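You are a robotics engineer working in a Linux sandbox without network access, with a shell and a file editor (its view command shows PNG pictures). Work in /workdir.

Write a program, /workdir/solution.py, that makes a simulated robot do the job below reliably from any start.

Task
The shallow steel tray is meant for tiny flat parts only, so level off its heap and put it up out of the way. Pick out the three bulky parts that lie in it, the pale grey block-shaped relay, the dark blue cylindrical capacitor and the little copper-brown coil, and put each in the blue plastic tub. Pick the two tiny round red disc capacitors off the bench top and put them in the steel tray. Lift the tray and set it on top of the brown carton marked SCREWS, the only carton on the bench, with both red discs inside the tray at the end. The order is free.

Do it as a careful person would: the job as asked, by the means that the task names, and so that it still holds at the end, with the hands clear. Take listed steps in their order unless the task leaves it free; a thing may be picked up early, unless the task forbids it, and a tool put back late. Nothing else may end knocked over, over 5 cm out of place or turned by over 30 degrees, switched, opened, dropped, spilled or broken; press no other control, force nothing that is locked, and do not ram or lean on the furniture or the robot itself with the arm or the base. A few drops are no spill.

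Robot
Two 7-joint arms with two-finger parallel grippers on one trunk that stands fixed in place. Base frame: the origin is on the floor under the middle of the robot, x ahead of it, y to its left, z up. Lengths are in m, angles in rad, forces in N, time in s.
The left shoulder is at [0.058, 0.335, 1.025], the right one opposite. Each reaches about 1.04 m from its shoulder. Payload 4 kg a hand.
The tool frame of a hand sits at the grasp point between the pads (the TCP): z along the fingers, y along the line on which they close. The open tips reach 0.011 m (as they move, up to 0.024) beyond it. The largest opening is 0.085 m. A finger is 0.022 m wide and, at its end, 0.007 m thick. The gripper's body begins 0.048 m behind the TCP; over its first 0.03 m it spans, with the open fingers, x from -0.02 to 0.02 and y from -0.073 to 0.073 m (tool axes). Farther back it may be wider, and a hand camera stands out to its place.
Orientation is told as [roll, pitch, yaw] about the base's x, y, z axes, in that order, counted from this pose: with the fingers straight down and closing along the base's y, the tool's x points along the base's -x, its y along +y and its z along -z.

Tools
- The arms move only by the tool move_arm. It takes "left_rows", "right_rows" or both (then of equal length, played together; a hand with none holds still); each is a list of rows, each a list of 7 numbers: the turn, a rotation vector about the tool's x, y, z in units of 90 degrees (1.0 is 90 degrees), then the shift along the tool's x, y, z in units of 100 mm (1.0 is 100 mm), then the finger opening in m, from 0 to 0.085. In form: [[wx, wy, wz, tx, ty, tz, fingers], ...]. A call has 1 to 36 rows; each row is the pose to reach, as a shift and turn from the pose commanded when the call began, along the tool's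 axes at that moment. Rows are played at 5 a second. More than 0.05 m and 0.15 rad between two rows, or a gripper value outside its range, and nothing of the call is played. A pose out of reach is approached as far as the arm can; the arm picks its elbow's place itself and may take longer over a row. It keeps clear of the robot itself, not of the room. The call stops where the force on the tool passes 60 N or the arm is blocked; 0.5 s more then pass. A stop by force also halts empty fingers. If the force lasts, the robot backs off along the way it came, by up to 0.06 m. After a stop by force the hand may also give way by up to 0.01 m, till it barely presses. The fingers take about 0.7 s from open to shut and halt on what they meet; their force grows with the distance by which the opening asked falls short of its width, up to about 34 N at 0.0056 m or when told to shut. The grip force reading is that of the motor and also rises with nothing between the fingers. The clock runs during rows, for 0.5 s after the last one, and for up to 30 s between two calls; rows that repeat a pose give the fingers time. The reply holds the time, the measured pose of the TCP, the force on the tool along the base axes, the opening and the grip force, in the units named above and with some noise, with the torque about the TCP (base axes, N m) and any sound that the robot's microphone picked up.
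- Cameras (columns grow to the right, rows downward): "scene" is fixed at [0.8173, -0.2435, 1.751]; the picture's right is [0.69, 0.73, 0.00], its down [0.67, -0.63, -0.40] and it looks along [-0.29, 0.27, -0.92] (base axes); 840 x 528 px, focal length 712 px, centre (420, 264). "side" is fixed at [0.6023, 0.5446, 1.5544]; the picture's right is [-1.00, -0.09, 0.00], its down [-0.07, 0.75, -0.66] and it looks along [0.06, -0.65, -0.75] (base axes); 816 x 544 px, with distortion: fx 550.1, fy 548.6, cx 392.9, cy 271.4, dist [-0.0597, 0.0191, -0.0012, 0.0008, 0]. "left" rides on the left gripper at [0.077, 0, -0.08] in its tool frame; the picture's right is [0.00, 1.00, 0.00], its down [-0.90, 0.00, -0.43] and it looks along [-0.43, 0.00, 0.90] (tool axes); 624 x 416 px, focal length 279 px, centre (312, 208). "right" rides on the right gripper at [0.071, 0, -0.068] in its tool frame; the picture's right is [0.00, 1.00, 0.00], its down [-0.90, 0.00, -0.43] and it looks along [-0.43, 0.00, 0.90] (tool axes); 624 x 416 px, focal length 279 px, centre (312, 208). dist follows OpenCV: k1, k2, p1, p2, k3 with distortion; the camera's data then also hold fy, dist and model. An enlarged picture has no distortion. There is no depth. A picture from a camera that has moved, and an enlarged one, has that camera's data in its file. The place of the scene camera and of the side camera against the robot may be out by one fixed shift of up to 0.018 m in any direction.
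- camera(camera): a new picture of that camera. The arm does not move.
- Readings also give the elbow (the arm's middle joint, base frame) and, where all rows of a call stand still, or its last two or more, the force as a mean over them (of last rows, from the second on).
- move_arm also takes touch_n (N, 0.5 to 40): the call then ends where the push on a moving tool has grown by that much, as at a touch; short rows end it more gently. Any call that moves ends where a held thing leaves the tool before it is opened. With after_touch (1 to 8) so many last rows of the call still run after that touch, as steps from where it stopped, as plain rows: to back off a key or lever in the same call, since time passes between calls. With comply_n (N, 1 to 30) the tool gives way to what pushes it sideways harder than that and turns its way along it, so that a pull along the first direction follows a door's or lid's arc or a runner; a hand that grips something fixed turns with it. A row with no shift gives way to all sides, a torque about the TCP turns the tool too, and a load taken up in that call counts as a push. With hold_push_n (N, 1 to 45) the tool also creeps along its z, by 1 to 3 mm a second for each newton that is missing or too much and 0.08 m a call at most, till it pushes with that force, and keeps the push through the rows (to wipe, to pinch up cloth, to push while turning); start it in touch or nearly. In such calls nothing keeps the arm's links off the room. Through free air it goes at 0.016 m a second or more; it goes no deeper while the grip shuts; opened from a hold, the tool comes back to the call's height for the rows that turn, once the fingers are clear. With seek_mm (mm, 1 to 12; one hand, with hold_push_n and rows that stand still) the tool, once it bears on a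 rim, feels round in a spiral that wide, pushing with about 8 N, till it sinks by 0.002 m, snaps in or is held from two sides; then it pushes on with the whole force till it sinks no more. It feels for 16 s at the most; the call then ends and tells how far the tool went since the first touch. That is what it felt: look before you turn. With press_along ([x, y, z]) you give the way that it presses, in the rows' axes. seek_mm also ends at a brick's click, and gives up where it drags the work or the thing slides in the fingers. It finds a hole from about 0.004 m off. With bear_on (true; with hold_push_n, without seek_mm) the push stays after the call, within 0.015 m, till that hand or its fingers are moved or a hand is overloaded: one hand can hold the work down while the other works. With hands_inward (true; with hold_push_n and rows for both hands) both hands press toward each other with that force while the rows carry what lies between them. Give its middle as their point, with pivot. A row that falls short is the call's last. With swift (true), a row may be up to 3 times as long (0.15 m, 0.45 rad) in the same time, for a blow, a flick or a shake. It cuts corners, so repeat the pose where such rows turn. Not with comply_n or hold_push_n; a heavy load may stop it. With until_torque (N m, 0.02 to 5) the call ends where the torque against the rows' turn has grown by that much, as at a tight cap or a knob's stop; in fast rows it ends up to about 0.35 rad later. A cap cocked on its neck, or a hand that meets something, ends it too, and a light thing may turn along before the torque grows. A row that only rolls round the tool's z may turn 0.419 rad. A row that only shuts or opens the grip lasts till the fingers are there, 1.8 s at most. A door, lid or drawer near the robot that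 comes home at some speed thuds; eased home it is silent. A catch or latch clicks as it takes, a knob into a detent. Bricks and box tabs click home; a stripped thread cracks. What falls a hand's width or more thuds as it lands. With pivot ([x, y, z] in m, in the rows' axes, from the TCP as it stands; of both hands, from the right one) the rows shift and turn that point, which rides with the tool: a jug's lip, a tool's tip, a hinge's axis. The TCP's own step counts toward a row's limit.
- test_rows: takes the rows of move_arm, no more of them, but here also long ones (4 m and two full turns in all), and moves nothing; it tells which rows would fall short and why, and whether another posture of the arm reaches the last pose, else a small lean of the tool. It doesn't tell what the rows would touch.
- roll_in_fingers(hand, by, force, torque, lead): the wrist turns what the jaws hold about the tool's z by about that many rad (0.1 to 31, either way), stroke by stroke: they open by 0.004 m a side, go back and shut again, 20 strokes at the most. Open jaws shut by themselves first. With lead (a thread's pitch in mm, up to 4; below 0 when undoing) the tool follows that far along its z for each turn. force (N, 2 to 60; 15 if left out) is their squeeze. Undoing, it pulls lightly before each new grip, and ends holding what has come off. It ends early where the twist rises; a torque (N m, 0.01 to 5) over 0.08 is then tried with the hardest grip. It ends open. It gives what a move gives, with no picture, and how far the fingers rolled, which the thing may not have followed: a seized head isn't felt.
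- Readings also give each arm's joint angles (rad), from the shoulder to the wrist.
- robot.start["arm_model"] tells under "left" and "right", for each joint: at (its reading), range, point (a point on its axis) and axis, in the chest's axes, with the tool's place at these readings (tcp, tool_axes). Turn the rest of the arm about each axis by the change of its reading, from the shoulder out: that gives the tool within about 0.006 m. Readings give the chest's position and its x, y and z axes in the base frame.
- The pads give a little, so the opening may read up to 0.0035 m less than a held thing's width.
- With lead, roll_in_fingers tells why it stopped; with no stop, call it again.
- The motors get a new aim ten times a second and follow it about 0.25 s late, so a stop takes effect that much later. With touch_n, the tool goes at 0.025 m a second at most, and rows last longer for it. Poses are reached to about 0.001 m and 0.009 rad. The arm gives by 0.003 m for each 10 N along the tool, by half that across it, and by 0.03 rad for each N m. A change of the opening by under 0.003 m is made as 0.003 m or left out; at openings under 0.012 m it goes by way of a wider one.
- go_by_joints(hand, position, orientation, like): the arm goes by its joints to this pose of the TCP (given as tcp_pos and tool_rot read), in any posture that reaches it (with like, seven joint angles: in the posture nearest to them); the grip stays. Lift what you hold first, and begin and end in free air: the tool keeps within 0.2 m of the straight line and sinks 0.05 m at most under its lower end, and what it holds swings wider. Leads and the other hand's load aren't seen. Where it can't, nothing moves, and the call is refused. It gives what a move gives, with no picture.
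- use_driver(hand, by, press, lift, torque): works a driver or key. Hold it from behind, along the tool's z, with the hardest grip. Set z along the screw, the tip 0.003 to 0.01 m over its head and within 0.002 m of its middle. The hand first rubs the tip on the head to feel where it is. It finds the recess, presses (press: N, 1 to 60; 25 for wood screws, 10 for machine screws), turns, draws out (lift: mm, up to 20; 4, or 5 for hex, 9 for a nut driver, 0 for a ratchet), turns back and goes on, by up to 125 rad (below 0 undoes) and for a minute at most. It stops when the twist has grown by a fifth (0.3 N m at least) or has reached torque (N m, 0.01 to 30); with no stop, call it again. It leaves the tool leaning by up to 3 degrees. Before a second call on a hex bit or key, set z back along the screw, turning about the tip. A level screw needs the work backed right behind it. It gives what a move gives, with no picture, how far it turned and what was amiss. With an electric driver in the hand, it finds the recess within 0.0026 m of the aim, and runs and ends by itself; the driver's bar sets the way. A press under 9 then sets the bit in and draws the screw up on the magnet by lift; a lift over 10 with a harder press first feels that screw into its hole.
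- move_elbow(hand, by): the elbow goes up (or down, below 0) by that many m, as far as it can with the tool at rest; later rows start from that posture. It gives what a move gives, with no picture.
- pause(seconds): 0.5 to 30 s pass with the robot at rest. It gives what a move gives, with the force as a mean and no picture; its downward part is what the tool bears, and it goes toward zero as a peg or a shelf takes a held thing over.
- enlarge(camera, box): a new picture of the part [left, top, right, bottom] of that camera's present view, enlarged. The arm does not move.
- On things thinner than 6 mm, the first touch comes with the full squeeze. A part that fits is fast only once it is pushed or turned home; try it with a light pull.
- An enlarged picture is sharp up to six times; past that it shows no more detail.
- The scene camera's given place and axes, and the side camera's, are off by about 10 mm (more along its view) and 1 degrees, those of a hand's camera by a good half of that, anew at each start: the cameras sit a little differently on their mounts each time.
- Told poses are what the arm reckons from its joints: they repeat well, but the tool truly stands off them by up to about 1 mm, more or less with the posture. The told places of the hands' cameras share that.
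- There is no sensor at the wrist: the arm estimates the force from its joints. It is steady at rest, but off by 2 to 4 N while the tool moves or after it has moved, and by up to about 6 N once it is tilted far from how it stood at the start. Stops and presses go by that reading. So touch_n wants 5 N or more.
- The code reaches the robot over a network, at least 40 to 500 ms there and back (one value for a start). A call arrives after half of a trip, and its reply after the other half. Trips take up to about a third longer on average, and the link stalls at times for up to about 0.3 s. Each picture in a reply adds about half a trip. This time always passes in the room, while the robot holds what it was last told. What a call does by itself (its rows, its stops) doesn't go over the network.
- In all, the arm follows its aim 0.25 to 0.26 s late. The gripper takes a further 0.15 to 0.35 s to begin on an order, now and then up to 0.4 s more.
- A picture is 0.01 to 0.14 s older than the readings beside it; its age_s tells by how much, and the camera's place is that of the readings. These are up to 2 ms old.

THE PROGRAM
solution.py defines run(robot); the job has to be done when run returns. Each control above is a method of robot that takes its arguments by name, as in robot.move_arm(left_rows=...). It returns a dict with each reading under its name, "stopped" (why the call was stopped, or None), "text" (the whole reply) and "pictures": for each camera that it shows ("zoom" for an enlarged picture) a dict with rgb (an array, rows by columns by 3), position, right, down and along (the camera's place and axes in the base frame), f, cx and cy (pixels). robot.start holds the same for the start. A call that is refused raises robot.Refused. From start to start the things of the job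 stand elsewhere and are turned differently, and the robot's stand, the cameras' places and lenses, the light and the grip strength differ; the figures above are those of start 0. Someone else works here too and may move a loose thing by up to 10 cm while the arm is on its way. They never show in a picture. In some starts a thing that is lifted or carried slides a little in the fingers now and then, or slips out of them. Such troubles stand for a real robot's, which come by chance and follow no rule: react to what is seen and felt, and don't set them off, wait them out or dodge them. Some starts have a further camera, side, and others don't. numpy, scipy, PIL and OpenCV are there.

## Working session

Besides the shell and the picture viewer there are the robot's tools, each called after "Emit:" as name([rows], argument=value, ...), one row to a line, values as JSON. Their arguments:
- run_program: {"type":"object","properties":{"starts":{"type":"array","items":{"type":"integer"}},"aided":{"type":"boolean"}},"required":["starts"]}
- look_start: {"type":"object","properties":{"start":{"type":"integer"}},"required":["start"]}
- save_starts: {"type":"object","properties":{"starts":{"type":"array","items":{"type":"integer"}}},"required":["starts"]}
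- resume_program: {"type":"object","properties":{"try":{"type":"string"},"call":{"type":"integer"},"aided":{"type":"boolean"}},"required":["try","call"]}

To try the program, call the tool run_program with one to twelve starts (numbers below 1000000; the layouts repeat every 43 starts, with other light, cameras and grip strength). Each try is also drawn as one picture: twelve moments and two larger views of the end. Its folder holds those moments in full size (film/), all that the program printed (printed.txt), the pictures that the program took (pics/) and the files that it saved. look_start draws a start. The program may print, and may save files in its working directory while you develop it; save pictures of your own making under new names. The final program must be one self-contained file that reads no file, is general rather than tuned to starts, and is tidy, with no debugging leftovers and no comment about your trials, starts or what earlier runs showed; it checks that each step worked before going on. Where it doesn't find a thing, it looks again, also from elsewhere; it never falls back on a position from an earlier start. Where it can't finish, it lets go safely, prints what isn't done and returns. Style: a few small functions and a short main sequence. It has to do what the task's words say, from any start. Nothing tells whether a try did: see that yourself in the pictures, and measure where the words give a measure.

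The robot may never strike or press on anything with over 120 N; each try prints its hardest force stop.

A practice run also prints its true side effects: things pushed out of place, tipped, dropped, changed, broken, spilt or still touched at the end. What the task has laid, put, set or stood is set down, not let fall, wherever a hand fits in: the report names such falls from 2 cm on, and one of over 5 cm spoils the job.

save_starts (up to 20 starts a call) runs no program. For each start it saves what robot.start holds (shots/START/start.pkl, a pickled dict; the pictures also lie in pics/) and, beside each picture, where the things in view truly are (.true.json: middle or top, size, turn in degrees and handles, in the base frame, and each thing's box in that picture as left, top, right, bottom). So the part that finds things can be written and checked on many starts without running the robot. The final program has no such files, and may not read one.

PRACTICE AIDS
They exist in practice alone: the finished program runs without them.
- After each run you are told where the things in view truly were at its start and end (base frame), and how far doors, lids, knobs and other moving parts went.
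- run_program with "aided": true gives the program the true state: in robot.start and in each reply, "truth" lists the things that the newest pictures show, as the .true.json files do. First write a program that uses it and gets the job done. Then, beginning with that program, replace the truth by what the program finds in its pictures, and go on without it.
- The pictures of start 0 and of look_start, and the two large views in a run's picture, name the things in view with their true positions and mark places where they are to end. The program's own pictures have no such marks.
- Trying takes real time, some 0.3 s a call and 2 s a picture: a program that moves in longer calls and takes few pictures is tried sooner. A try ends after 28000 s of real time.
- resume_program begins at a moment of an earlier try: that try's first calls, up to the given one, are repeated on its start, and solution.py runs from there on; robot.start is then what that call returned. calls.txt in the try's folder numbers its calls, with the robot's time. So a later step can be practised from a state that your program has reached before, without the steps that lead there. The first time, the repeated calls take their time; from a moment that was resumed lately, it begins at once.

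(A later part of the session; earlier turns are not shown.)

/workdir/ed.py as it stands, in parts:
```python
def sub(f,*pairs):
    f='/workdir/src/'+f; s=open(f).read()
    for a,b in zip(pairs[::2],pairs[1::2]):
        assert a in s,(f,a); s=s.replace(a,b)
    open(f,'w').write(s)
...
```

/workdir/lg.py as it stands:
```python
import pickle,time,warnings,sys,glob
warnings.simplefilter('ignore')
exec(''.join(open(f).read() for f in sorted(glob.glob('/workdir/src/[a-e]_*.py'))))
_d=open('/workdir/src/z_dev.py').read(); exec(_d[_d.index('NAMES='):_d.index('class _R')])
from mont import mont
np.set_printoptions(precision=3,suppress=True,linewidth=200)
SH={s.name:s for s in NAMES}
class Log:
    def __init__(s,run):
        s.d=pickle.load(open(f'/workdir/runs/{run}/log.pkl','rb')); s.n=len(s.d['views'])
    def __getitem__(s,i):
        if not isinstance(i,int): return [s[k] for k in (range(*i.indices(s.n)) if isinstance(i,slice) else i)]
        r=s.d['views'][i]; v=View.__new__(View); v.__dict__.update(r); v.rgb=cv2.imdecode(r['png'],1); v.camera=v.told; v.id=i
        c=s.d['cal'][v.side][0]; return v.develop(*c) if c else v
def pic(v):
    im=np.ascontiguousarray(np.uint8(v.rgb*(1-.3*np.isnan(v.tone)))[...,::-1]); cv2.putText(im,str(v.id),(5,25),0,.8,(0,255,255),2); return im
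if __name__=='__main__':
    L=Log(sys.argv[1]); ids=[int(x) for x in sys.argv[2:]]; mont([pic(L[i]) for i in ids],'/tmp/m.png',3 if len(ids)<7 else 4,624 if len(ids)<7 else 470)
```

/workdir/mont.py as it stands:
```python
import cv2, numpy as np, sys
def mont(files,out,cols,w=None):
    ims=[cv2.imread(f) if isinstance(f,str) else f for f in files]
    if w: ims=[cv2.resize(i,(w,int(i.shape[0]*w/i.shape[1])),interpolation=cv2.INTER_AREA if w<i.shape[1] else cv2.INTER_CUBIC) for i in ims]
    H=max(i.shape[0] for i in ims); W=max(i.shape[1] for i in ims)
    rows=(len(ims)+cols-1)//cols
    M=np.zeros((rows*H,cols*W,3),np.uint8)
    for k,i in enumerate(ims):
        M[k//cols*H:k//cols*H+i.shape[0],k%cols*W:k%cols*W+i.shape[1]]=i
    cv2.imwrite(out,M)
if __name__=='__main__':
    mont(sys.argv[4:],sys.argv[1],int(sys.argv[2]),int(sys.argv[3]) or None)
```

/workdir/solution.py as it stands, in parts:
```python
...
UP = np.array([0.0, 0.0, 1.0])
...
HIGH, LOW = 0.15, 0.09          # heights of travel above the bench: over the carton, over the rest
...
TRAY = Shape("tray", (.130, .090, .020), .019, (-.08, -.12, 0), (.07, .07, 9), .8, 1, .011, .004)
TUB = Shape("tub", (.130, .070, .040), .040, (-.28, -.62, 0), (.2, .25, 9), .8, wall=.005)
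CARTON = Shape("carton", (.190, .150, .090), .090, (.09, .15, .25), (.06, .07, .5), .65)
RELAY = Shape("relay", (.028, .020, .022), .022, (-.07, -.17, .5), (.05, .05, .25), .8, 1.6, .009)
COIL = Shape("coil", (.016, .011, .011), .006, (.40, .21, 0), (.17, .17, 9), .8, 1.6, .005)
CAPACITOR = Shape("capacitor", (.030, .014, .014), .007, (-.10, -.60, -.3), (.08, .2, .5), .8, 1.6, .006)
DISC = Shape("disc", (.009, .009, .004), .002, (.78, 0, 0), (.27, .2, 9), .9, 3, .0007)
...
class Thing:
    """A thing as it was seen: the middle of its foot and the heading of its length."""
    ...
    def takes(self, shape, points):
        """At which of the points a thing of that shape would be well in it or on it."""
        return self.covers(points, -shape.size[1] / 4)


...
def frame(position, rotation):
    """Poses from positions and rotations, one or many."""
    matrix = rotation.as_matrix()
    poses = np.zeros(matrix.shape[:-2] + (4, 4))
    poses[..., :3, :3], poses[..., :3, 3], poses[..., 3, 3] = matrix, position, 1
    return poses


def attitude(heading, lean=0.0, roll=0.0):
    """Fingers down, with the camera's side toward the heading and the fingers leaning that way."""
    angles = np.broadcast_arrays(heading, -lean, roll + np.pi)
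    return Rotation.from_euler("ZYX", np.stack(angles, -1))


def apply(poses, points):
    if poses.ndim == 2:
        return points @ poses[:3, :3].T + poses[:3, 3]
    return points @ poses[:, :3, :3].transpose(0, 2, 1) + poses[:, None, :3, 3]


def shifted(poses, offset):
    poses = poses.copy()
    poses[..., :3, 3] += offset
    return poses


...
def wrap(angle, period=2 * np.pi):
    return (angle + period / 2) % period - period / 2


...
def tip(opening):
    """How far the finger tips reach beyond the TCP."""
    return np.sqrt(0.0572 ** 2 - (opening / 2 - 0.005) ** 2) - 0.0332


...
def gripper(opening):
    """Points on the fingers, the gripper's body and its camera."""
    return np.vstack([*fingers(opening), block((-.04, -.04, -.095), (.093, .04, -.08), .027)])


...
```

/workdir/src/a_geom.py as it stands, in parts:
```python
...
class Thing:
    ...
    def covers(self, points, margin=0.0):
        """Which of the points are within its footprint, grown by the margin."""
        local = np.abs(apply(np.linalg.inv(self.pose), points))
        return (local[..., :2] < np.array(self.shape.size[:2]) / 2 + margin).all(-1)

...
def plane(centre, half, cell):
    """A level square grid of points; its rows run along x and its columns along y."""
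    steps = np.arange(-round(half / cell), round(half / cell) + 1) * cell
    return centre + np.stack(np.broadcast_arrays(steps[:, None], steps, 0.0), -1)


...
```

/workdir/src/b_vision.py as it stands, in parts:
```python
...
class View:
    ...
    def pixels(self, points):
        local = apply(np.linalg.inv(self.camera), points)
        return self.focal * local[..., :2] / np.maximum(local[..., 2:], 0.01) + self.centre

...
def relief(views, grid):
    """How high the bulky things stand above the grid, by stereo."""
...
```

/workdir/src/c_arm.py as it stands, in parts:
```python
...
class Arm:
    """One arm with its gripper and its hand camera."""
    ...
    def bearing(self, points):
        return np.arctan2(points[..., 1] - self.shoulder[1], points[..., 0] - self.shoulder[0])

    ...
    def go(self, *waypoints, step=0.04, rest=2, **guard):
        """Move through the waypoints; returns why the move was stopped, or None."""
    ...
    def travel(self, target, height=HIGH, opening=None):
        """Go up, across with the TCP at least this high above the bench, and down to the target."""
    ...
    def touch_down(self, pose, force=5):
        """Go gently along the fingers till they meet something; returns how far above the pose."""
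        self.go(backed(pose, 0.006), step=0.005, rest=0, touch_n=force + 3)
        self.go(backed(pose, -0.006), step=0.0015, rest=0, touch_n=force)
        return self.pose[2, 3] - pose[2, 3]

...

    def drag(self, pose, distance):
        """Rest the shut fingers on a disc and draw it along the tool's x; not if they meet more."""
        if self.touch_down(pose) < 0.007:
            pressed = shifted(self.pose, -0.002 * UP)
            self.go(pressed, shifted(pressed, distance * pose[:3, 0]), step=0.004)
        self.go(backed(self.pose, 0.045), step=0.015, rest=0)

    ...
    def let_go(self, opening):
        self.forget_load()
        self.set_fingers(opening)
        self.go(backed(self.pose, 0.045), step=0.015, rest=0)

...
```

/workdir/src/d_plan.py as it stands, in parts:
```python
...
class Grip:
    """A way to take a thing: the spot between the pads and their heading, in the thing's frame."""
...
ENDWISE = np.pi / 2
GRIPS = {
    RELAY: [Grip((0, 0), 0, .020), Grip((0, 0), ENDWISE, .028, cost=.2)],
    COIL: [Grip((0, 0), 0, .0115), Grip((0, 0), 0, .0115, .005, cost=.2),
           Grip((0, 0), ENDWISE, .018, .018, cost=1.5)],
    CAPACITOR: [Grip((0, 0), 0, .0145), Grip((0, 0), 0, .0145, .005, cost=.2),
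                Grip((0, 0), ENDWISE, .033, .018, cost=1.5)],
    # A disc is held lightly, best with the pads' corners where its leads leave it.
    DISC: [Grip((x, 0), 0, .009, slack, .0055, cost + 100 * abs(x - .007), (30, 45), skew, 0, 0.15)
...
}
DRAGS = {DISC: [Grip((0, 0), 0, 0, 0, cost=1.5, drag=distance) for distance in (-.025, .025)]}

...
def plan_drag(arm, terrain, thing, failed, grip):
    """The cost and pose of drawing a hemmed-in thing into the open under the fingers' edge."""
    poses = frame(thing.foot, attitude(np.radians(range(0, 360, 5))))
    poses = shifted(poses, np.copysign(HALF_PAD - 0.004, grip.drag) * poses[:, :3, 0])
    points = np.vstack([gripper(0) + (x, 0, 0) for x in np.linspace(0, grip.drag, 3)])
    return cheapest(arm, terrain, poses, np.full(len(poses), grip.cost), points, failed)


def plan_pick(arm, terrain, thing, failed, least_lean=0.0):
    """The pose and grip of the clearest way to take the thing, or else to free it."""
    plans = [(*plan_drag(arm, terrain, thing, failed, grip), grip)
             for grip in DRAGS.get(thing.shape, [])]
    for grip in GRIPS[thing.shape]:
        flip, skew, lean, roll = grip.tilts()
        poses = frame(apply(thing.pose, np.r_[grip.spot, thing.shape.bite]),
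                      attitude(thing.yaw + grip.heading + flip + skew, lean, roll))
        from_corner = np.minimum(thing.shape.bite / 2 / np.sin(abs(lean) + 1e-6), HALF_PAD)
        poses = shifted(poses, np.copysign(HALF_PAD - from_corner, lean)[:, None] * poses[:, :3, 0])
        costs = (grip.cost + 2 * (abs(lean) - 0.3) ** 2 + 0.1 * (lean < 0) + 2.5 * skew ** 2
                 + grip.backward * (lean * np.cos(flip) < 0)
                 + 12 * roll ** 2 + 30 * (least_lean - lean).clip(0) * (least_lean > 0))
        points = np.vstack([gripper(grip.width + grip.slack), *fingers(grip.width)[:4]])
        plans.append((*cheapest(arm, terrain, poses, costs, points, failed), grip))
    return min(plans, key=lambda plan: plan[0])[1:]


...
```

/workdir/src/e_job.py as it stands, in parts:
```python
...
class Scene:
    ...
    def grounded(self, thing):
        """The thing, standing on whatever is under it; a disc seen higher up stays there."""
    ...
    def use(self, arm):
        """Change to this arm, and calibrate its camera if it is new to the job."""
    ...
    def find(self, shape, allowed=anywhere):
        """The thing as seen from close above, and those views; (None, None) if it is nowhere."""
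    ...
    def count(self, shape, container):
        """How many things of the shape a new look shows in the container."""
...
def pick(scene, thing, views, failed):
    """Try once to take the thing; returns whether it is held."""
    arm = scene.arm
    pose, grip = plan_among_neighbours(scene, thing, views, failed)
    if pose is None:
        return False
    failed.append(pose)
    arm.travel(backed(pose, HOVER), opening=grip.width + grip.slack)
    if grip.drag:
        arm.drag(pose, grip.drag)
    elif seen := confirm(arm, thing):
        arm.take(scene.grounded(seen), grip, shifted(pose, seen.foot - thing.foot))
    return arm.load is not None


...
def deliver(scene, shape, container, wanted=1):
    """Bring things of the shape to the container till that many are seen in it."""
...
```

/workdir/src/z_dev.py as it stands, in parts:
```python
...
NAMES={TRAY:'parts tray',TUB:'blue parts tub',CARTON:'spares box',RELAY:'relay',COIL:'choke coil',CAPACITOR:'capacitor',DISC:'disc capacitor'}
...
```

```bash
cd /workdir && cp -r src src_v2 && cat ed.py && python3 - <<'EOF'
from ed import sub
sub('d_plan.py','''    RELAY: [Grip((0, 0), 0, .020), Grip((0, 0), ENDWISE, .028, cost=.2)],
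    COIL: [Grip((0, 0), 0, .0115), Grip((0, 0), 0, .0115, .005, cost=.2),
           Grip((0, 0), ENDWISE, .018, .018, cost=1.5)],
    CAPACITOR: [Grip((0, 0), 0, .0145), Grip((0, 0), 0, .0145, .005, cost=.2),
                Grip((0, 0), ENDWISE, .033, .018, cost=1.5)],
''','''    # The fingers never shut far enough on a part to take the tray's wall instead.
    RELAY: [Grip((0, 0), 0, .020, .010, .012), Grip((0, 0), ENDWISE, .028, .010, .012, .2)],
    COIL: [Grip((0, 0), 0, .0115, .010, .004), Grip((0, 0), 0, .0115, .005, .004, .2),
           Grip((0, 0), ENDWISE, .018, .018, .008, 1.5)],
    CAPACITOR: [Grip((0, 0), 0, .0145, .010, .006), Grip((0, 0), 0, .0145, .005, .006, .2),
                Grip((0, 0), ENDWISE, .033, .018, .024, 1.5)],
''')
sub('d_plan.py','''DRAGS = {DISC: [Grip((0, 0), 0, 0, 0, cost=1.5, drag=distance) for distance in (-.025, .025)]}''',
'''DRAGS = [Grip((0, 0), 0, 0, 0, cost=1.5, drag=distance) for distance in (-.025, .025)]''')
sub('d_plan.py','''    points = np.vstack([gripper(0) + (x, 0, 0) for x in np.linspace(0, grip.drag, 3)])
''','''    below = (grip.drag, 0, tip(0) + thing.shape.size[2] - 0.004)
    points = np.vstack([*(gripper(0) + (x, 0, 0) for x in np.linspace(0, grip.drag, 3)), below])
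''')
sub('d_plan.py','''             for grip in DRAGS.get(thing.shape, [])]''','''             for grip in DRAGS if not thing.shape.bulky]''')
sub('c_arm.py','''    def drag(self, pose, distance):
        """Rest the shut fingers on a disc and draw it along the tool's x; not if they meet more."""
        if self.touch_down(pose) < 0.007:
            pressed = shifted(self.pose, -0.002 * UP)
            self.go(pressed, shifted(pressed, distance * pose[:3, 0]), step=0.004)
''','''    def drag(self, thing, distance, pose):
        """Rest the shut fingers on the thing and draw it along the tool's x; not if they meet more."""
        if self.touch_down(pose) < thing.shape.size[2] + 0.003:
            self.go(shifted(self.pose, -0.002 * UP),
                    shifted(pose, distance * pose[:3, 0] + 0.002 * UP), step=0.004)
''')
sub('e_job.py','arm.drag(pose, grip.drag)','arm.drag(thing, grip.drag, pose)')
EOF
cat > x47.py <<'EOF'

# lab: drop a part near the tray's walls again and again, and recover it
_run0=_run
def _run(robot):
    global work
    f=open('lab.txt','w'); rng=np.random.default_rng(int(abs(robot.start['right_tcp_pos'][0])*1e5))
    def tr(name,views):
        o=[t for v in views for t in v.truth if t['name']==name]
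        return o[-1] if o else None
    def work(scene,todo):
        scene.use(scene.right); [scene.find(shape) for shape in (CARTON, TUB, TRAY)]; arm=scene.arm
        order=LABORDER[rng.integers(len(LABORDER))]
        for shape in order:
            scene.known[shape] = Thing(shape, scene.known[TRAY].floor)
            if shape is not order[-1]: deliver(scene,shape,TUB)
        for k in range(LABN):
            failed=[]; s=''
            for attempt in range(7):
                thing,views=scene.find(shape, lambda p: ~scene.known[TUB].takes(shape,p))
                if not thing:
                    s+=' | notfound'
                    if s.count('notfound')>1: break
                    continue
                t=tr(NAMES[shape],views); T=scene.known[TRAY]
                loc=apply(np.linalg.inv(T.pose),np.array(t['centre'])) if t else np.zeros(3)
                ok=pick(scene,thing,views,failed); c,g=_S['last']
                s+=' | v%d (%.0f %.0f z%.0f y%.0f t%.0f) %s c%.1f %s'%(views[0].id,*loc*1e3,np.degrees(wrap(np.radians(t['yaw'])-T.yaw)) if t else 0,t.get('tilt',0) if t else 0,'DRAG' if g.drag else 'end' if g.heading else 'side',c,'OK %.1f'%(arm.width*1e3) if ok else _S.pop('why','x'))
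                _S.pop('why',0)
                if ok: break
            print(k,shape.name,s,file=f,flush=True)
            if not arm.load: print('GAVE UP',file=f,flush=True); break
            T=scene.known[TRAY]; a=rng.uniform(0,2*np.pi); u=np.array([np.cos(a),np.sin(a)]); u/=abs(u).max()
            xy=u*(np.array([.065,.045])-rng.uniform(LABIN[0],LABIN[1]))
            p=apply(T.pose,np.r_[xy,rng.uniform(.06,.09)])
            pose=frame(p,attitude(arm.bearing(p)+rng.uniform(-1.6,1.6),.3))
            arm.travel(pose,LOW)
            if arm.load:
                load=arm.load; arm.let_go(load.release); scene.known[shape]=scene.grounded(replace(load.thing,foot=arm.left_at*(1,1,0)))
            else: scene.known[shape]=scene.grounded(replace(thing,foot=arm.left_at*(1,1,0)))
    _run0(robot)
    print(' '*2500)
_pp=plan_pick
_ch2=cheapest
def cheapest(*a):
    o=_ch2(*a); _S['mm']=min(_S.get('mm',99),o[0]); return o
def plan_pick(*a):
    _S.pop('mm',0); o=_pp(*a); _S['last']=(_S['mm'],o[1]); return o
_cf=confirm
def confirm(*a):
    o=_cf(*a)
    if o is None: _S['why']='MOVED'
    return o
_td=Arm.touch_down
def _td2(s,*a):
    o=_td(s,*a); _S['why']='T%.0f'%(o*1e3); return o
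Arm.touch_down=_td2
LABORDER=[(RELAY,COIL,CAPACITOR)]; LABN=12; LABIN=(.004,.02)
EOF
cat src/[a-e]_*.py src/z_dev.py x47.py > solution.py; python3 -m py_compile solution.py
```

```text
def sub(f,*pairs):
    f='/workdir/src/'+f; s=open(f).read()
    for a,b in zip(pairs[::2],pairs[1::2]):
        assert a in s,(f,a); s=s.replace(a,b)
    open(f,'w').write(s)
def cut(f,a,b,new):
    f='/workdir/src/'+f; s=open(f).read(); i=s.index(a); j=s.index(b,i) if b else len(s); open(f,'w').write(s[:i]+new+s[j:])
```

Emit:
run_program(starts=[3,5,8,12], aided=true)

```text
start 3: the program ran to its end; ended at 971 s after 473 calls; force stops 0; side effects: none; picture: runs/049_start3/film.png
truly, at the start (base frame, m): relay middle [0.72, -0.01, 0.775], turned 180.0 degrees; blue parts tub middle [0.708, -0.122, 0.78], turned -176.0 degrees; capacitor middle [0.642, -0.006, 0.771], turned -90.0 degrees; choke coil middle [0.684, -0.012, 0.77], turned 180.0 degrees; disc capacitor middle [0.67, 0.409, 0.763], turned -139.0 degrees; parts tray middle [0.68, -0.01, 0.77], turned 175.0 degrees; disc capacitor middle [0.714, 0.32, 0.762], turned -70.0 degrees; spares box middle [0.701, -0.262, 0.805], turned -87.0 degrees; far socket switch middle [0.523, 0.345, 0.798], turned to -10.0 degrees (shut -10.0, open 10.0); black plug adapter middle [0.514, 0.401, 0.812], turned -120.0 degrees; middle socket switch middle [0.546, 0.383, 0.798], turned to -10.0 degrees (shut -10.0, open 10.0); heat sink middle [0.574, 0.284, 0.775], turned -130.0 degrees; orange iron plug middle [0.54, 0.434, 0.808], turned -120.0 degrees; extension board middle [0.529, 0.392, 0.778], turned -120.0 degrees; near socket switch middle [0.567, 0.419, 0.798], turned to -10.0 degrees (shut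 -10.0, open 10.0); soldering iron middle [0.571, 0.349, 0.773], turned -123.0 degrees
truly, at the end (base frame, m): relay middle [0.733, -0.112, 0.775], turned -106.0 degrees; blue parts tub middle [0.709, -0.122, 0.78], turned -176.0 degrees; capacitor middle [0.702, 0.007, 0.771], turned -176.0 degrees; choke coil middle [0.68, -0.128, 0.77], turned 146.0 degrees; disc capacitor middle [0.67, 0.409, 0.763], turned -139.0 degrees; parts tray middle [0.699, -0.027, 0.77], turned -178.0 degrees; disc capacitor middle [0.714, 0.32, 0.762], turned -70.0 degrees; spares box middle [0.701, -0.262, 0.805], turned -87.0 degrees; black plug adapter middle [0.514, 0.401, 0.812], turned -120.0 degrees; orange iron plug middle [0.54, 0.434, 0.808], turned -120.0 degrees; near socket switch middle [0.567, 0.419, 0.798], turned to -10.0 degrees (shut -10.0, open 10.0); middle socket switch middle [0.546, 0.383, 0.798], turned to -10.0 degrees (shut -10.0, open 10.0); far socket switch middle [0.523, 0.345, 0.798], turned to -10.0 degrees (shut -10.0, open 10.0); extension board middle [0.529, 0.392, 0.778], turned -120.0 degrees; soldering iron middle [0.571, 0.349, 0.773], turned -123.0 degrees; silver capacitor middle [0.629, 0.388, 0.767], turned -150.0 degrees
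truly, parts that move: far socket switch turns from -10 (shut) to 10 (open) degrees: -10 at the start, -10 to -10 on the way, -10 at the end; middle socket switch turns from -10 (shut) to 10 (open) degrees: -10 at the start, -10 to -10 on the way, -10 at the end; near socket switch turns from -10 (shut) to 10 (open) degrees: -10 at the start, -10 to -10 on the way, -10 at the end; sprung battery contact slides from 0 (shut) to 4 (open) mm: -0 at the start, -0 to -0 on the way, -0 at the end; black test button slides from 0 (shut) to 1 (open) mm: -0 at the start, -0 to -0 on the way, -0 at the end; tester switch turns from -10 (shut) to 10 (open) degrees: -10 at the start, -10 to -10 on the way, -10 at the end

start 5: the program ran to its end; ended at 342 s after 204 calls; force stops 0; side effects: none; picture: runs/049_start5/film.png
truly, at the start (base frame, m): relay middle [0.72, -0.01, 0.775], turned -180.0 degrees; blue parts tub middle [0.575, -0.207, 0.78], turned 18.0 degrees; capacitor middle [0.642, -0.006, 0.771], turned -90.0 degrees; choke coil middle [0.684, -0.012, 0.77], turned -180.0 degrees; parts tray middle [0.68, -0.01, 0.77], turned 175.0 degrees; disc capacitor middle [0.801, 0.384, 0.762], turned -93.0 degrees; spares box middle [0.821, -0.225, 0.805], turned 129.0 degrees; far socket switch middle [0.523, 0.345, 0.798], turned to -10.0 degrees (shut -10.0, open 10.0); black plug adapter middle [0.514, 0.401, 0.812], turned -120.0 degrees; middle socket switch middle [0.545, 0.383, 0.798], turned to -10.0 degrees (shut -10.0, open 10.0); heat sink middle [0.574, 0.284, 0.775], turned -130.0 degrees; iron rest middle [0.565, 0.12, 0.782], turned -92.0 degrees; orange iron plug middle [0.54, 0.434, 0.808], turned -120.0 degrees;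 extension board middle [0.528, 0.393, 0.778], turned -120.0 degrees; near socket switch middle [0.566, 0.419, 0.798], turned to -10.0 degrees (shut -10.0, open 10.0); soldering iron middle [0.571, 0.35, 0.773], turned -123.0 degrees
truly, at the end (base frame, m): relay middle [0.6, -0.207, 0.775], turned 128.0 degrees; blue parts tub middle [0.575, -0.207, 0.78], turned 18.0 degrees; capacitor middle [0.728, -0.023, 0.783], turned -32.0 degrees; choke coil middle [0.539, -0.217, 0.77], turned -162.0 degrees; parts tray middle [0.688, -0.012, 0.77], turned 176.0 degrees; disc capacitor middle [0.801, 0.384, 0.762], turned -93.0 degrees; spares box middle [0.821, -0.225, 0.805], turned 129.0 degrees; black plug adapter middle [0.514, 0.401, 0.812], turned -120.0 degrees; orange iron plug middle [0.54, 0.434, 0.808], turned -120.0 degrees; near socket switch middle [0.566, 0.419, 0.798], turned to -10.0 degrees (shut -10.0, open 10.0); middle socket switch middle [0.545, 0.383, 0.798], turned to -10.0 degrees (shut -10.0, open 10.0); far socket switch middle [0.523, 0.345, 0.798], turned to -10.0 degrees (shut -10.0, open 10.0); extension board middle [0.528, 0.393, 0.778], turned -120.0 degrees; soldering iron middle [0.571, 0.35, 0.773], turned -123.0 degrees; silver capacitor middle [0.629, 0.389, 0.767], turned -150.0 degrees; insulated spade terminal middle [0.629, 0.411, 0.763], turned -110.0 degrees
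truly, parts that move: far socket switch turns from -10 (shut) to 10 (open) degrees: -10 at the start, -10 to -10 on the way, -10 at the end; middle socket switch turns from -10 (shut) to 10 (open) degrees: -10 at the start, -10 to -10 on the way, -10 at the end; near socket switch turns from -10 (shut) to 10 (open) degrees: -10 at the start, -10 to -10 on the way, -10 at the end; sprung battery contact slides from 0 (shut) to 4 (open) mm: -0 at the start, -0 to -0 on the way, -0 at the end; black test button slides from 0 (shut) to 1 (open) mm: -0 at the start, -0 to -0 on the way, -0 at the end; tester switch turns from -10 (shut) to 10 (open) degrees: -10 at the start, -10 to -10 on the way, -10 at the end; mains switch turns from -10 (shut) to 10 (open) degrees: 10 at the start, 10 to 10 on the way, 10 at the end

start 8: the program ran to its end; ended at 933 s after 469 calls; force stops 0; side effects: none; picture: runs/049_start8/film.png
truly, at the start (base frame, m): relay middle [0.72, -0.06, 0.775], turned 180.0 degrees; blue parts tub middle [0.761, -0.257, 0.78], turned 62.0 degrees; capacitor middle [0.642, -0.056, 0.771], turned -90.0 degrees; choke coil middle [0.684, -0.062, 0.77], turned 180.0 degrees; disc capacitor middle [0.672, 0.041, 0.762], turned -149.0 degrees; parts tray middle [0.68, -0.06, 0.77], turned 175.0 degrees; disc capacitor middle [0.781, 0.333, 0.762], turned 100.0 degrees; spares box middle [0.58, -0.338, 0.805], turned -9.0 degrees; iron rest middle [0.565, 0.07, 0.782], turned -92.0 degrees; far socket switch middle [0.523, 0.295, 0.798], turned to -10.0 degrees (shut -10.0, open 10.0); heat sink middle [0.574, 0.234, 0.775], turned -130.0 degrees; black plug adapter middle [0.514, 0.351, 0.812], turned -120.0 degrees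; middle socket switch middle [0.545, 0.333, 0.798], turned to -10.0 degrees (shut -10.0, open 10.0); AV line tester middle [0.68, 0.1, 0.777], turned -176.0 degrees; tester switch middle [0.715, 0.112, 0.795], turned to -10.0 degrees (shut -10.0, open 10.0); orange iron plug middle [0.54, 0.384, 0.808], turned -120.0 degrees
truly, at the end (base frame, m): relay middle [0.778, -0.237, 0.775], turned 173.0 degrees; blue parts tub middle [0.762, -0.256, 0.78], turned 62.0 degrees; capacitor middle [0.626, -0.016, 0.781], turned -47.0 degrees; choke coil middle [0.745, -0.288, 0.77], turned -127.0 degrees; disc capacitor middle [0.672, 0.041, 0.762], turned -149.0 degrees; parts tray middle [0.675, -0.054, 0.77], turned 174.0 degrees; disc capacitor middle [0.781, 0.333, 0.762], turned 100.0 degrees; spares box middle [0.58, -0.338, 0.805], turned -9.0 degrees; orange iron plug middle [0.54, 0.384, 0.808], turned -120.0 degrees; black plug adapter middle [0.514, 0.351, 0.812], turned -120.0 degrees; near socket switch middle [0.567, 0.369, 0.798], turned to -10.0 degrees (shut -10.0, open 10.0); middle socket switch middle [0.545, 0.333, 0.798], turned to -10.0 degrees (shut -10.0, open 10.0); extension board middle [0.529, 0.342, 0.778], turned -120.0 degrees; far socket switch middle [0.523, 0.295, 0.798], turned to -10.0 degrees (shut -10.0, open 10.0); soldering iron middle [0.571, 0.299, 0.773], turned -123.0 degrees; insulated spade terminal middle [0.629, 0.361, 0.763], turned -110.0 degrees
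truly, parts that move: far socket switch turns from -10 (shut) to 10 (open) degrees: -10 at the start, -10 to -10 on the way, -10 at the end; middle socket switch turns from -10 (shut) to 10 (open) degrees: -10 at the start, -10 to -10 on the way, -10 at the end; tester switch turns from -10 (shut) to 10 (open) degrees: -10 at the start, -10 to -10 on the way, -10 at the end; near socket switch turns from -10 (shut) to 10 (open) degrees: -10 at the start, -10 to -10 on the way, -10 at the end; sprung battery contact slides from 0 (shut) to 4 (open) mm: -0 at the start, -0 to -0 on the way, -0 at the end; black test button slides from 0 (shut) to 1 (open) mm: -0 at the start, -0 to -0 on the way, -0 at the end; mains switch turns from -10 (shut) to 10 (open) degrees: 10 at the start, 10 to 10 on the way, 10 at the end

start 12: the program ran to its end; ended at 740 s after 400 calls; force stops 0; side effects: none; picture: runs/049_start12/film.png
truly, at the start (base frame, m): relay middle [0.72, -0.01, 0.775], turned 180.0 degrees; blue parts tub middle [0.797, -0.188, 0.78], turned 133.0 degrees; capacitor middle [0.642, -0.006, 0.771], turned -90.0 degrees; choke coil middle [0.684, -0.012, 0.77], turned 180.0 degrees; disc capacitor middle [0.671, 0.087, 0.762], turned -21.0 degrees; parts tray middle [0.68, -0.01, 0.77], turned 175.0 degrees; disc capacitor middle [0.802, 0.368, 0.762], turned -145.0 degrees; spares box middle [0.601, -0.189, 0.805], turned -173.0 degrees; far socket switch middle [0.523, 0.345, 0.798], turned to -10.0 degrees (shut -10.0, open 10.0); iron rest middle [0.565, 0.12, 0.782], turned -92.0 degrees; heat sink middle [0.574, 0.284, 0.775], turned -130.0 degrees; black plug adapter middle [0.514, 0.401, 0.812], turned -120.0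 degrees; middle socket switch middle [0.546, 0.383, 0.798], turned to -10.0 degrees (shut -10.0, open 10.0); AV line tester middle [0.68, 0.15, 0.777], turned -176.0 degrees; tester switch middle [0.715, 0.162, 0.795], turned to -10.0 degrees (shut -10.0, open 10.0); extension board middle [0.529, 0.392, 0.778], turned -120.0 degrees
truly, at the end (base frame, m): relay middle [0.819, -0.201, 0.775], turned -157.0 degrees; blue parts tub middle [0.798, -0.188, 0.78], turned 133.0 degrees; capacitor middle [0.74, 0.002, 0.771], turned 107.0 degrees; choke coil middle [0.773, -0.164, 0.77], turned 153.0 degrees; disc capacitor middle [0.671, 0.087, 0.762], turned -21.0 degrees; parts tray middle [0.69, -0.009, 0.77], turned 171.0 degrees; disc capacitor middle [0.802, 0.368, 0.762], turned -145.0 degrees; spares box middle [0.601, -0.189, 0.805], turned -173.0 degrees; black plug adapter middle [0.514, 0.401, 0.812], turned -120.0 degrees; orange iron plug middle [0.54, 0.434, 0.808], turned -120.0 degrees; near socket switch middle [0.567, 0.419, 0.798], turned to -10.0 degrees (shut -10.0, open 10.0); middle socket switch middle [0.546, 0.383, 0.798], turned to -10.0 degrees (shut -10.0, open 10.0); far socket switch middle [0.523, 0.345, 0.798], turned to -10.0 degrees (shut -10.0, open 10.0); extension board middle [0.529, 0.392, 0.778], turned -120.0 degrees; soldering iron middle [0.571, 0.349, 0.773], turned -123.0 degrees; silver capacitor middle [0.629, 0.388, 0.767], turned -150.0 degrees
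truly, parts that move: far socket switch turns from -10 (shut) to 10 (open) degrees: -10 at the start, -10 to -10 on the way, -10 at the end; middle socket switch turns from -10 (shut) to 10 (open) degrees: -10 at the start, -10 to -10 on the way, -10 at the end; tester switch turns from -10 (shut) to 10 (open) degrees: -10 at the start, -10 to -10 on the way, -10 at the end; near socket switch turns from -10 (shut) to 10 (open) degrees: -10 at the start, -10 to -10 on the way, -10 at the end; sprung battery contact slides from 0 (shut) to 4 (open) mm: -0 at the start, -0 to -0 on the way, -0 at the end; black test button slides from 0 (shut) to 1 (open) mm: -0 at the start, -0 to -0 on the way, -0 at the end; mains switch turns from -10 (shut) to 10 (open) degrees: 10 at the start, 10 to 10 on the way, 10 at the end
```

```bash
cd /workdir && for d in runs/049_*; do echo == $d; cat $d/lab.txt | sed 's/capacitor//'; done
```

```text
== runs/049_start12
0   | v33 (35 -7 z9 y92 t18) side c0.6 OK 14.4
1   | v37 (43 -19 z9 y155 t90) side c0.7 OK 14.4
2   | v41 (-45 15 z9 y-65 t126) side c5.0 OK 13.2
3   | v45 (-38 -9 z9 y-45 t54) side c0.0 OK 14.7
4   | v49 (-38 6 z9 y-57 t90) side c0.4 OK 14.7
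5   | v53 (-6 13 z9 y-96 t54) side c0.0 OK 14.7
6   | v57 (37 21 z9 y16 t162) DRAG c1.5 T3 | v60 (36 12 z9 y16 t90) side c0.2 OK 14.4
7   | v64 (59 -73 z5 y-52 t126) side c1.3 OK 14.7
8   | v68 (36 11 z9 y103 t18) side c0.3 OK 14.4
9   | v72 (-31 26 z9 y-33 t54) DRAG c1.5 T3 | v75 (-16 21 z9 y-33 t54) side c1.4 OK 14.7
10   | v79 (43 11 z9 y110 t18) DRAG c1.5 T3 | v82 (44 -6 z9 y112 t18) DRAG c1.5 T3 | v85 (33 10 z9 y112 t18) side c0.6 OK 14.4
11   | v89 (-33 9 z9 y-76 t162) side c0.2 OK 14.4
== runs/049_start3
0   | v33 (37 -2 z11 y95 t18) side c0.6 OK 14.5
1   | v37 (39 -17 z11 y66 t126) DRAG c1.5 T5 | v40 (42 3 z11 y66 t126) DRAG c1.5 T4 | v43 (-40 -12 z11 y-118 t126) DRAG c1.5 T4 | v46 (-30 -1 z11 y-121 t162) side c0.0 OK 14.8
2   | v50 (-48 10 z11 y-89 t162) DRAG c1.5 T4 | v53 (-41 9 z11 y-89 t126) DRAG c1.5 T5 | v56 (-32 -3 z11 y-89 t54) side c0.0 OK 14.8
3   | v60 (26 25 z11 y150 t126) end c7.7 OK 37.7
4   | v64 (-34 12 z11 y135 t18) side c1.0 OK 14.8
5   | v68 (23 3 z11 y63 t18) side c0.0 OK 14.8
6   | v72 (8 33 z11 y-9 t18) DRAG c1.5 T5 | v75 (8 20 z11 y-9 t90) DRAG c1.5 T4 | v78 (10 11 z11 y-7 t162) side c0.0 OK 14.8
7   | v82 (34 -18 z11 y73 t54) side c0.1 OK 14.8
8   | v86 (16 26 z11 y-2 t18) end c1.7 OK 30.7
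9   | v90 (37 -21 z11 y-43 t126) side c9.9 OK 14.5
10   | v94 (3 -32 z11 y5 t90) DRAG c1.5 T4 | v97 (7 -21 z11 y5 t162) DRAG c1.5 T5 | v100 (16 -12 z11 y5 t126) side c0.0 OK 14.8
11   | v104 (-7 5 z11 y-176 t90) side c0.0 OK 14.8
== runs/049_start5
0   | v33 (37 0 z11 y95 t18) side c0.6 OK 14.4
1   | v37 (-50 19 z11 y64 t1) side c8.9 OK 14.4
2   | v44 (-47 10 z23 y153 t90) side c0.2 MOVED | notfound | notfound
GAVE UP
== runs/049_start8
0   | v33 (38 -1 z10 y95 t18) side c0.7 MOVED | v37 (-37 16 z10 y89 t18) side c0.8 OK 14.9
1   | v41 (26 23 z10 y-106 t18) side c0.0 OK 14.9
2   | v45 (21 -20 z10 y79 t54) side c0.0 OK 14.9
3   | v49 (-9 -86 z6 y9 t54) end c3.6 OK 37.2
4   | v53 (11 -13 z10 y49 t54) side c0.0 OK 14.9
5   | v57 (-48 24 z10 y-60 t90) DRAG c1.5 T4 | v60 (-35 23 z10 y-60 t162) side c0.5 OK 14.4
6   | v64 (-18 27 z10 y176 t162) DRAG c1.5 T4 | v67 (-20 17 z10 y176 t90) side c0.7 OK 14.9
7   | v71 (27 -19 z10 y-139 t90) side c1.1 OK 14.9
8   | v75 (-41 22 z10 y45 t126) DRAG c1.5 T4 | v78 (-27 27 z10 y45 t90) DRAG c1.5 T4 | v81 (-22 20 z10 y46 t18) DRAG c1.5 T4 | v84 (-26 7 z10 y46 t18) side c0.0 OK 14.9
9   | v88 (52 -35 z21 y142 t45) DRAG c2.0 T16 | v91 (54 -34 z20 y142 t42) DRAG c1.8 T16 | v94 (54 -33 z20 y141 t40) DRAG c1.8 T15 | v97 (54 -35 z20 y141 t40) DRAG c2.1 T15 | v100 (53 -35 z20 y141 t42) DRAG c2.0 T16 | v103 (53 -34 z20 y140 t39) DRAG c2.4 T15 | v106 (53 -33 z20 y140 t41) DRAG c2.0 T14
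GAVE UP
```

```bash
cd /workdir && python3 - <<'EOF'
from lg import *
ims=[]
for r,ids in (('049_start5',[44,46,47,37]),('049_start8',[88,90,106]),('049_start3',[60,90])):
    L=Log(r); ims+=[pic(L[i]) for i in ids]
mont(ims,'/tmp/m.png',3,560)
EOF
grep -n -A14 "v44+3 r0.10" runs/049_start5/dev.txt | cut -c1-150; tail -22 runs/049_start5/dev.txt | cut -c1-150
```

```text
87:    v44+3 r0.10    capacitor 0.82 @(0.732 -0.024 0.764 -12) err(1.1 1.5 20)
88-    v44+3 r0.11    tray 1.32 @(0.688 -0.012 0.760 176) err(-0.0 0.0 0)
89-    v44+3 r0.08 no relay 0.49 @(0.720 -0.043 0.764 86) err(120.0 163.5 48)
90-    v44+3 r0.08 no coil 0.55 @(0.744 -0.054 0.764 -1) err(208.4 164.7 -19)
91-    v44+3 r0.08    capacitor 0.82 @(0.732 -0.023 0.764 172) err(0.9 1.8 24)
92-    v44+3 r0.08 no disc 0.59 @(0.745 -0.055 0.764 -180) err(-55.7 -442.7 -87)
93-    v44+3 r0.08 no disc 0.59 @(0.745 -0.055 0.764 -180) err(-55.7 -442.7 -87)
94-[143 242s] plan_pick capacitor cost 0.16 (0.727 -0.023 0.790) h-2 l15 r-0 w0.0145+0.0100 spot (0, 0) cpu 0.1
95-    v47+1 r0.02    capacitor 0.80 @(0.729 -0.022 0.764 -1) err(-2.8 3.1 31)
96-[147 249s] confirm capacitor MOVED 0.95 0.80 cpu 0.1
97-[147 249s] pick capacitor FAILED cpu 1.5
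98-    v48+3 r0.10 no capacitor 0.71 @(0.734 -0.023 0.764 -1) err(3.1 2.3 31)
99-    v0+6 r0.42 no capacitor 0.46 @(0.909 -0.056 0.760 86) err(267.4 -45.9 -4)
100-[167 279s] survey  cpu 0.2
101-    v51+6 r0.42    capacitor 0.57 @(0.735 -0.023 0.760 -4) err(3.4 1.9 28)
    v44+3 r0.08 no disc 0.59 @(0.745 -0.055 0.764 -180) err(-55.7 -442.7 -87)
[143 242s] plan_pick capacitor cost 0.16 (0.727 -0.023 0.790) h-2 l15 r-0 w0.0145+0.0100 spot (0, 0) cpu 0.1
    v47+1 r0.02    capacitor 0.80 @(0.729 -0.022 0.764 -1) err(-2.8 3.1 31)
[147 249s] confirm capacitor MOVED 0.95 0.80 cpu 0.1
[147 249s] pick capacitor FAILED cpu 1.5
    v48+3 r0.10 no capacitor 0.71 @(0.734 -0.023 0.764 -1) err(3.1 2.3 31)
    v0+6 r0.42 no capacitor 0.46 @(0.909 -0.056 0.760 86) err(267.4 -45.9 -4)
[167 279s] survey  cpu 0.2
    v51+6 r0.42    capacitor 0.57 @(0.735 -0.023 0.760 -4) err(3.4 1.9 28)
    v57+3 r0.10 no capacitor 0.69 @(0.734 -0.023 0.764 -1) err(3.1 2.3 31)
    v51+6 r0.42 no capacitor 0.48 @(0.909 -0.056 0.760 83) err(178.1 -31.2 -65)
    v51+6 r0.12 no capacitor 0.26 @(0.781 -0.328 0.850 97) err(50.1 -302.7 -51)
    v60+3 r0.10 no capacitor 0.70 @(0.734 -0.023 0.764 -1) err(3.1 2.3 31)
    v51+6 r0.42 no capacitor 0.48 @(0.909 -0.056 0.760 83) err(178.1 -31.2 -65)
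[191 318s] survey  cpu 0.2
    v63+6 r0.42    capacitor 0.58 @(0.735 -0.025 0.760 -12) err(3.4 0.3 20)
    v69+3 r0.10 no capacitor 0.69 @(0.734 -0.023 0.764 -1) err(3.1 2.3 31)
    v63+6 r0.42    capacitor 0.49 @(0.910 -0.056 0.760 86) err(178.4 -31.2 -62)
    v72+3 r0.10 no capacitor 0.68 @(0.913 -0.042 0.760 86) err(181.9 -16.8 -62)
    v63+6 r0.42 no capacitor 0.42 @(0.880 -0.038 0.760 91) err(148.1 -13.3 -57)
    v63+6 r0.12 no capacitor 0.25 @(0.781 -0.328 0.850 97) err(49.3 -302.7 -51)
real 330 pics 75 j1 0.12 0.724 MB 418
```

View /tmp/m.png

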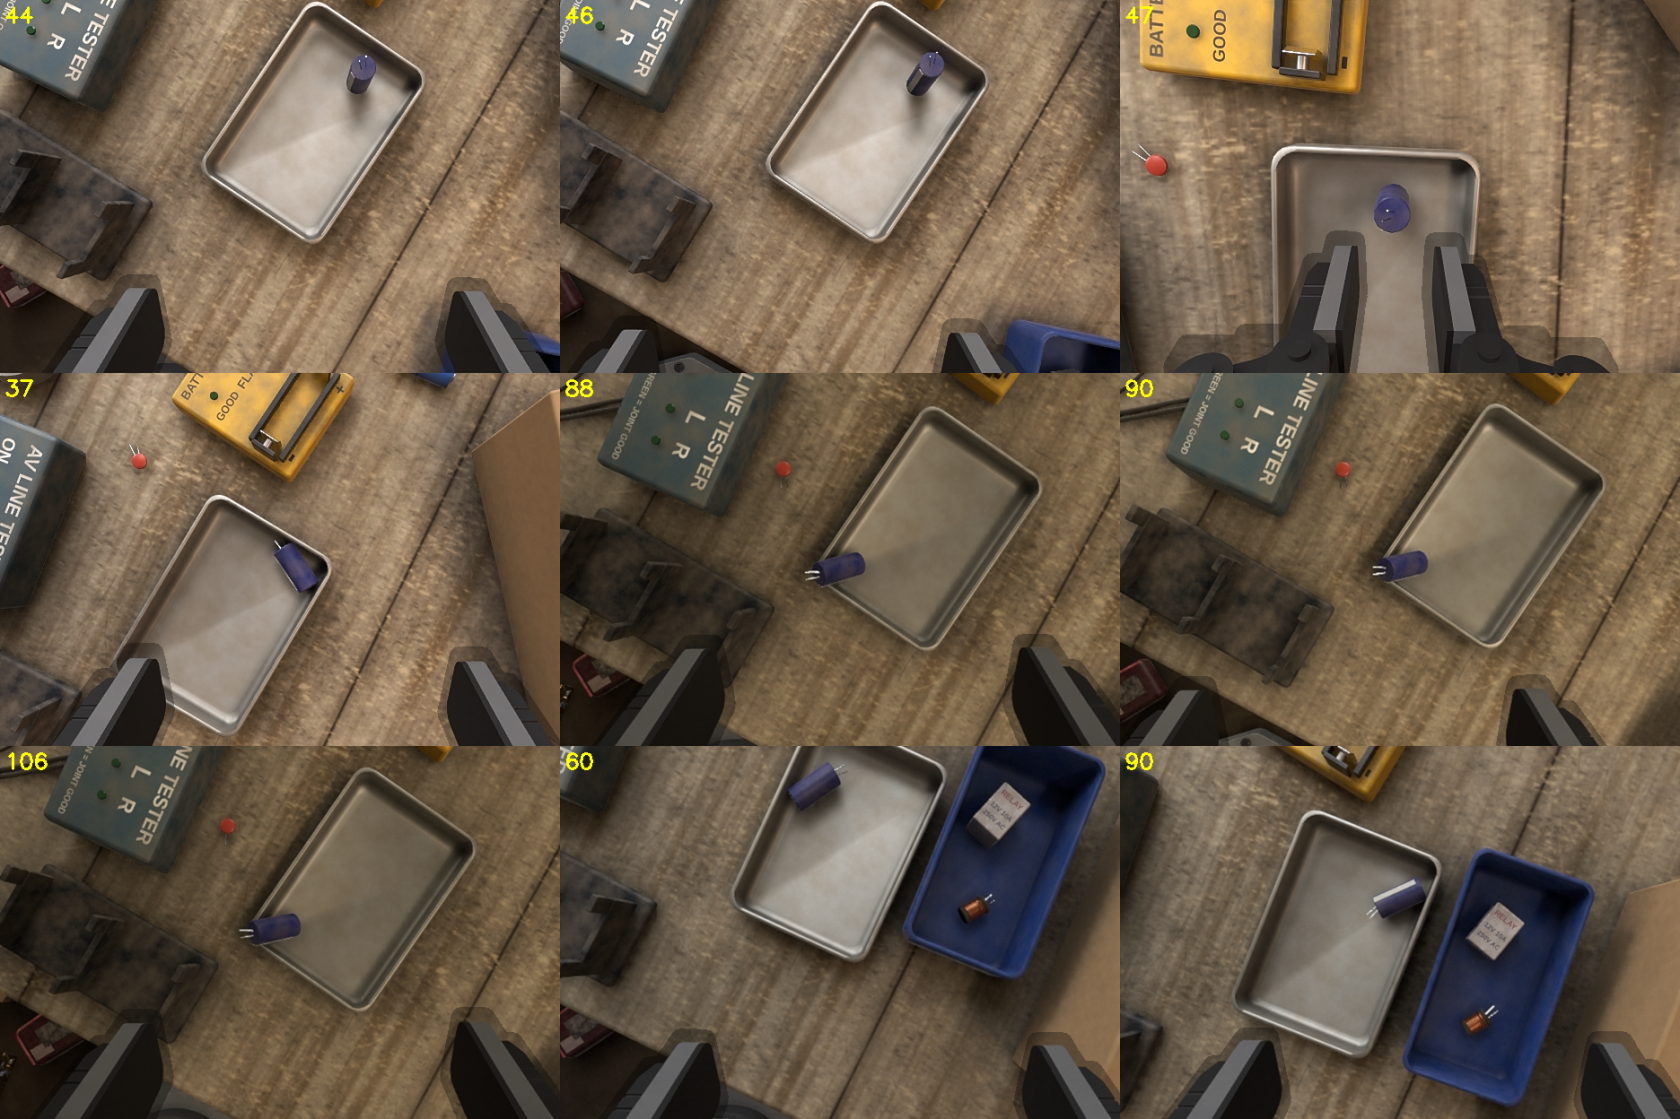

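```bash
cd /workdir && cat > t1.py <<'EOF'
from lg import *
ims=[]
for r,i in (('049_start5',37),('049_start3',60),('049_start3',90),('049_start8',88),('049_start5',44),('048_start1017',15),('049_start12',41),('049_start8',49)):
    L=Log(r); V=L[i:i+3]
    rec=[x for x in L.d['locate'] if x[0][0]==i and x[1]=='capacitor'][0]
    foot=rec[5]; th=Thing(CAPACITOR,foot,rec[6])
    g=plane(foot,.06,.001); R=relief(V,plane(foot,.13,.001))[70:-70,70:-70]
    im=cv2.applyColorMap(np.uint8(R/.05*255),cv2.COLORMAP_JET); im[th.covers(g,.002)&~th.covers(g,.001)]=255
    rgb=cv2.remap(V[0].rgb,V[0].pixels(g+.007*UP).astype(np.float32),None,1)[...,::-1]
    ims+=[np.hstack([rgb,im])]
mont(ims,'/tmp/m.png',3,560)
EOF
python3 t1.py
```

```text
(no output)
```

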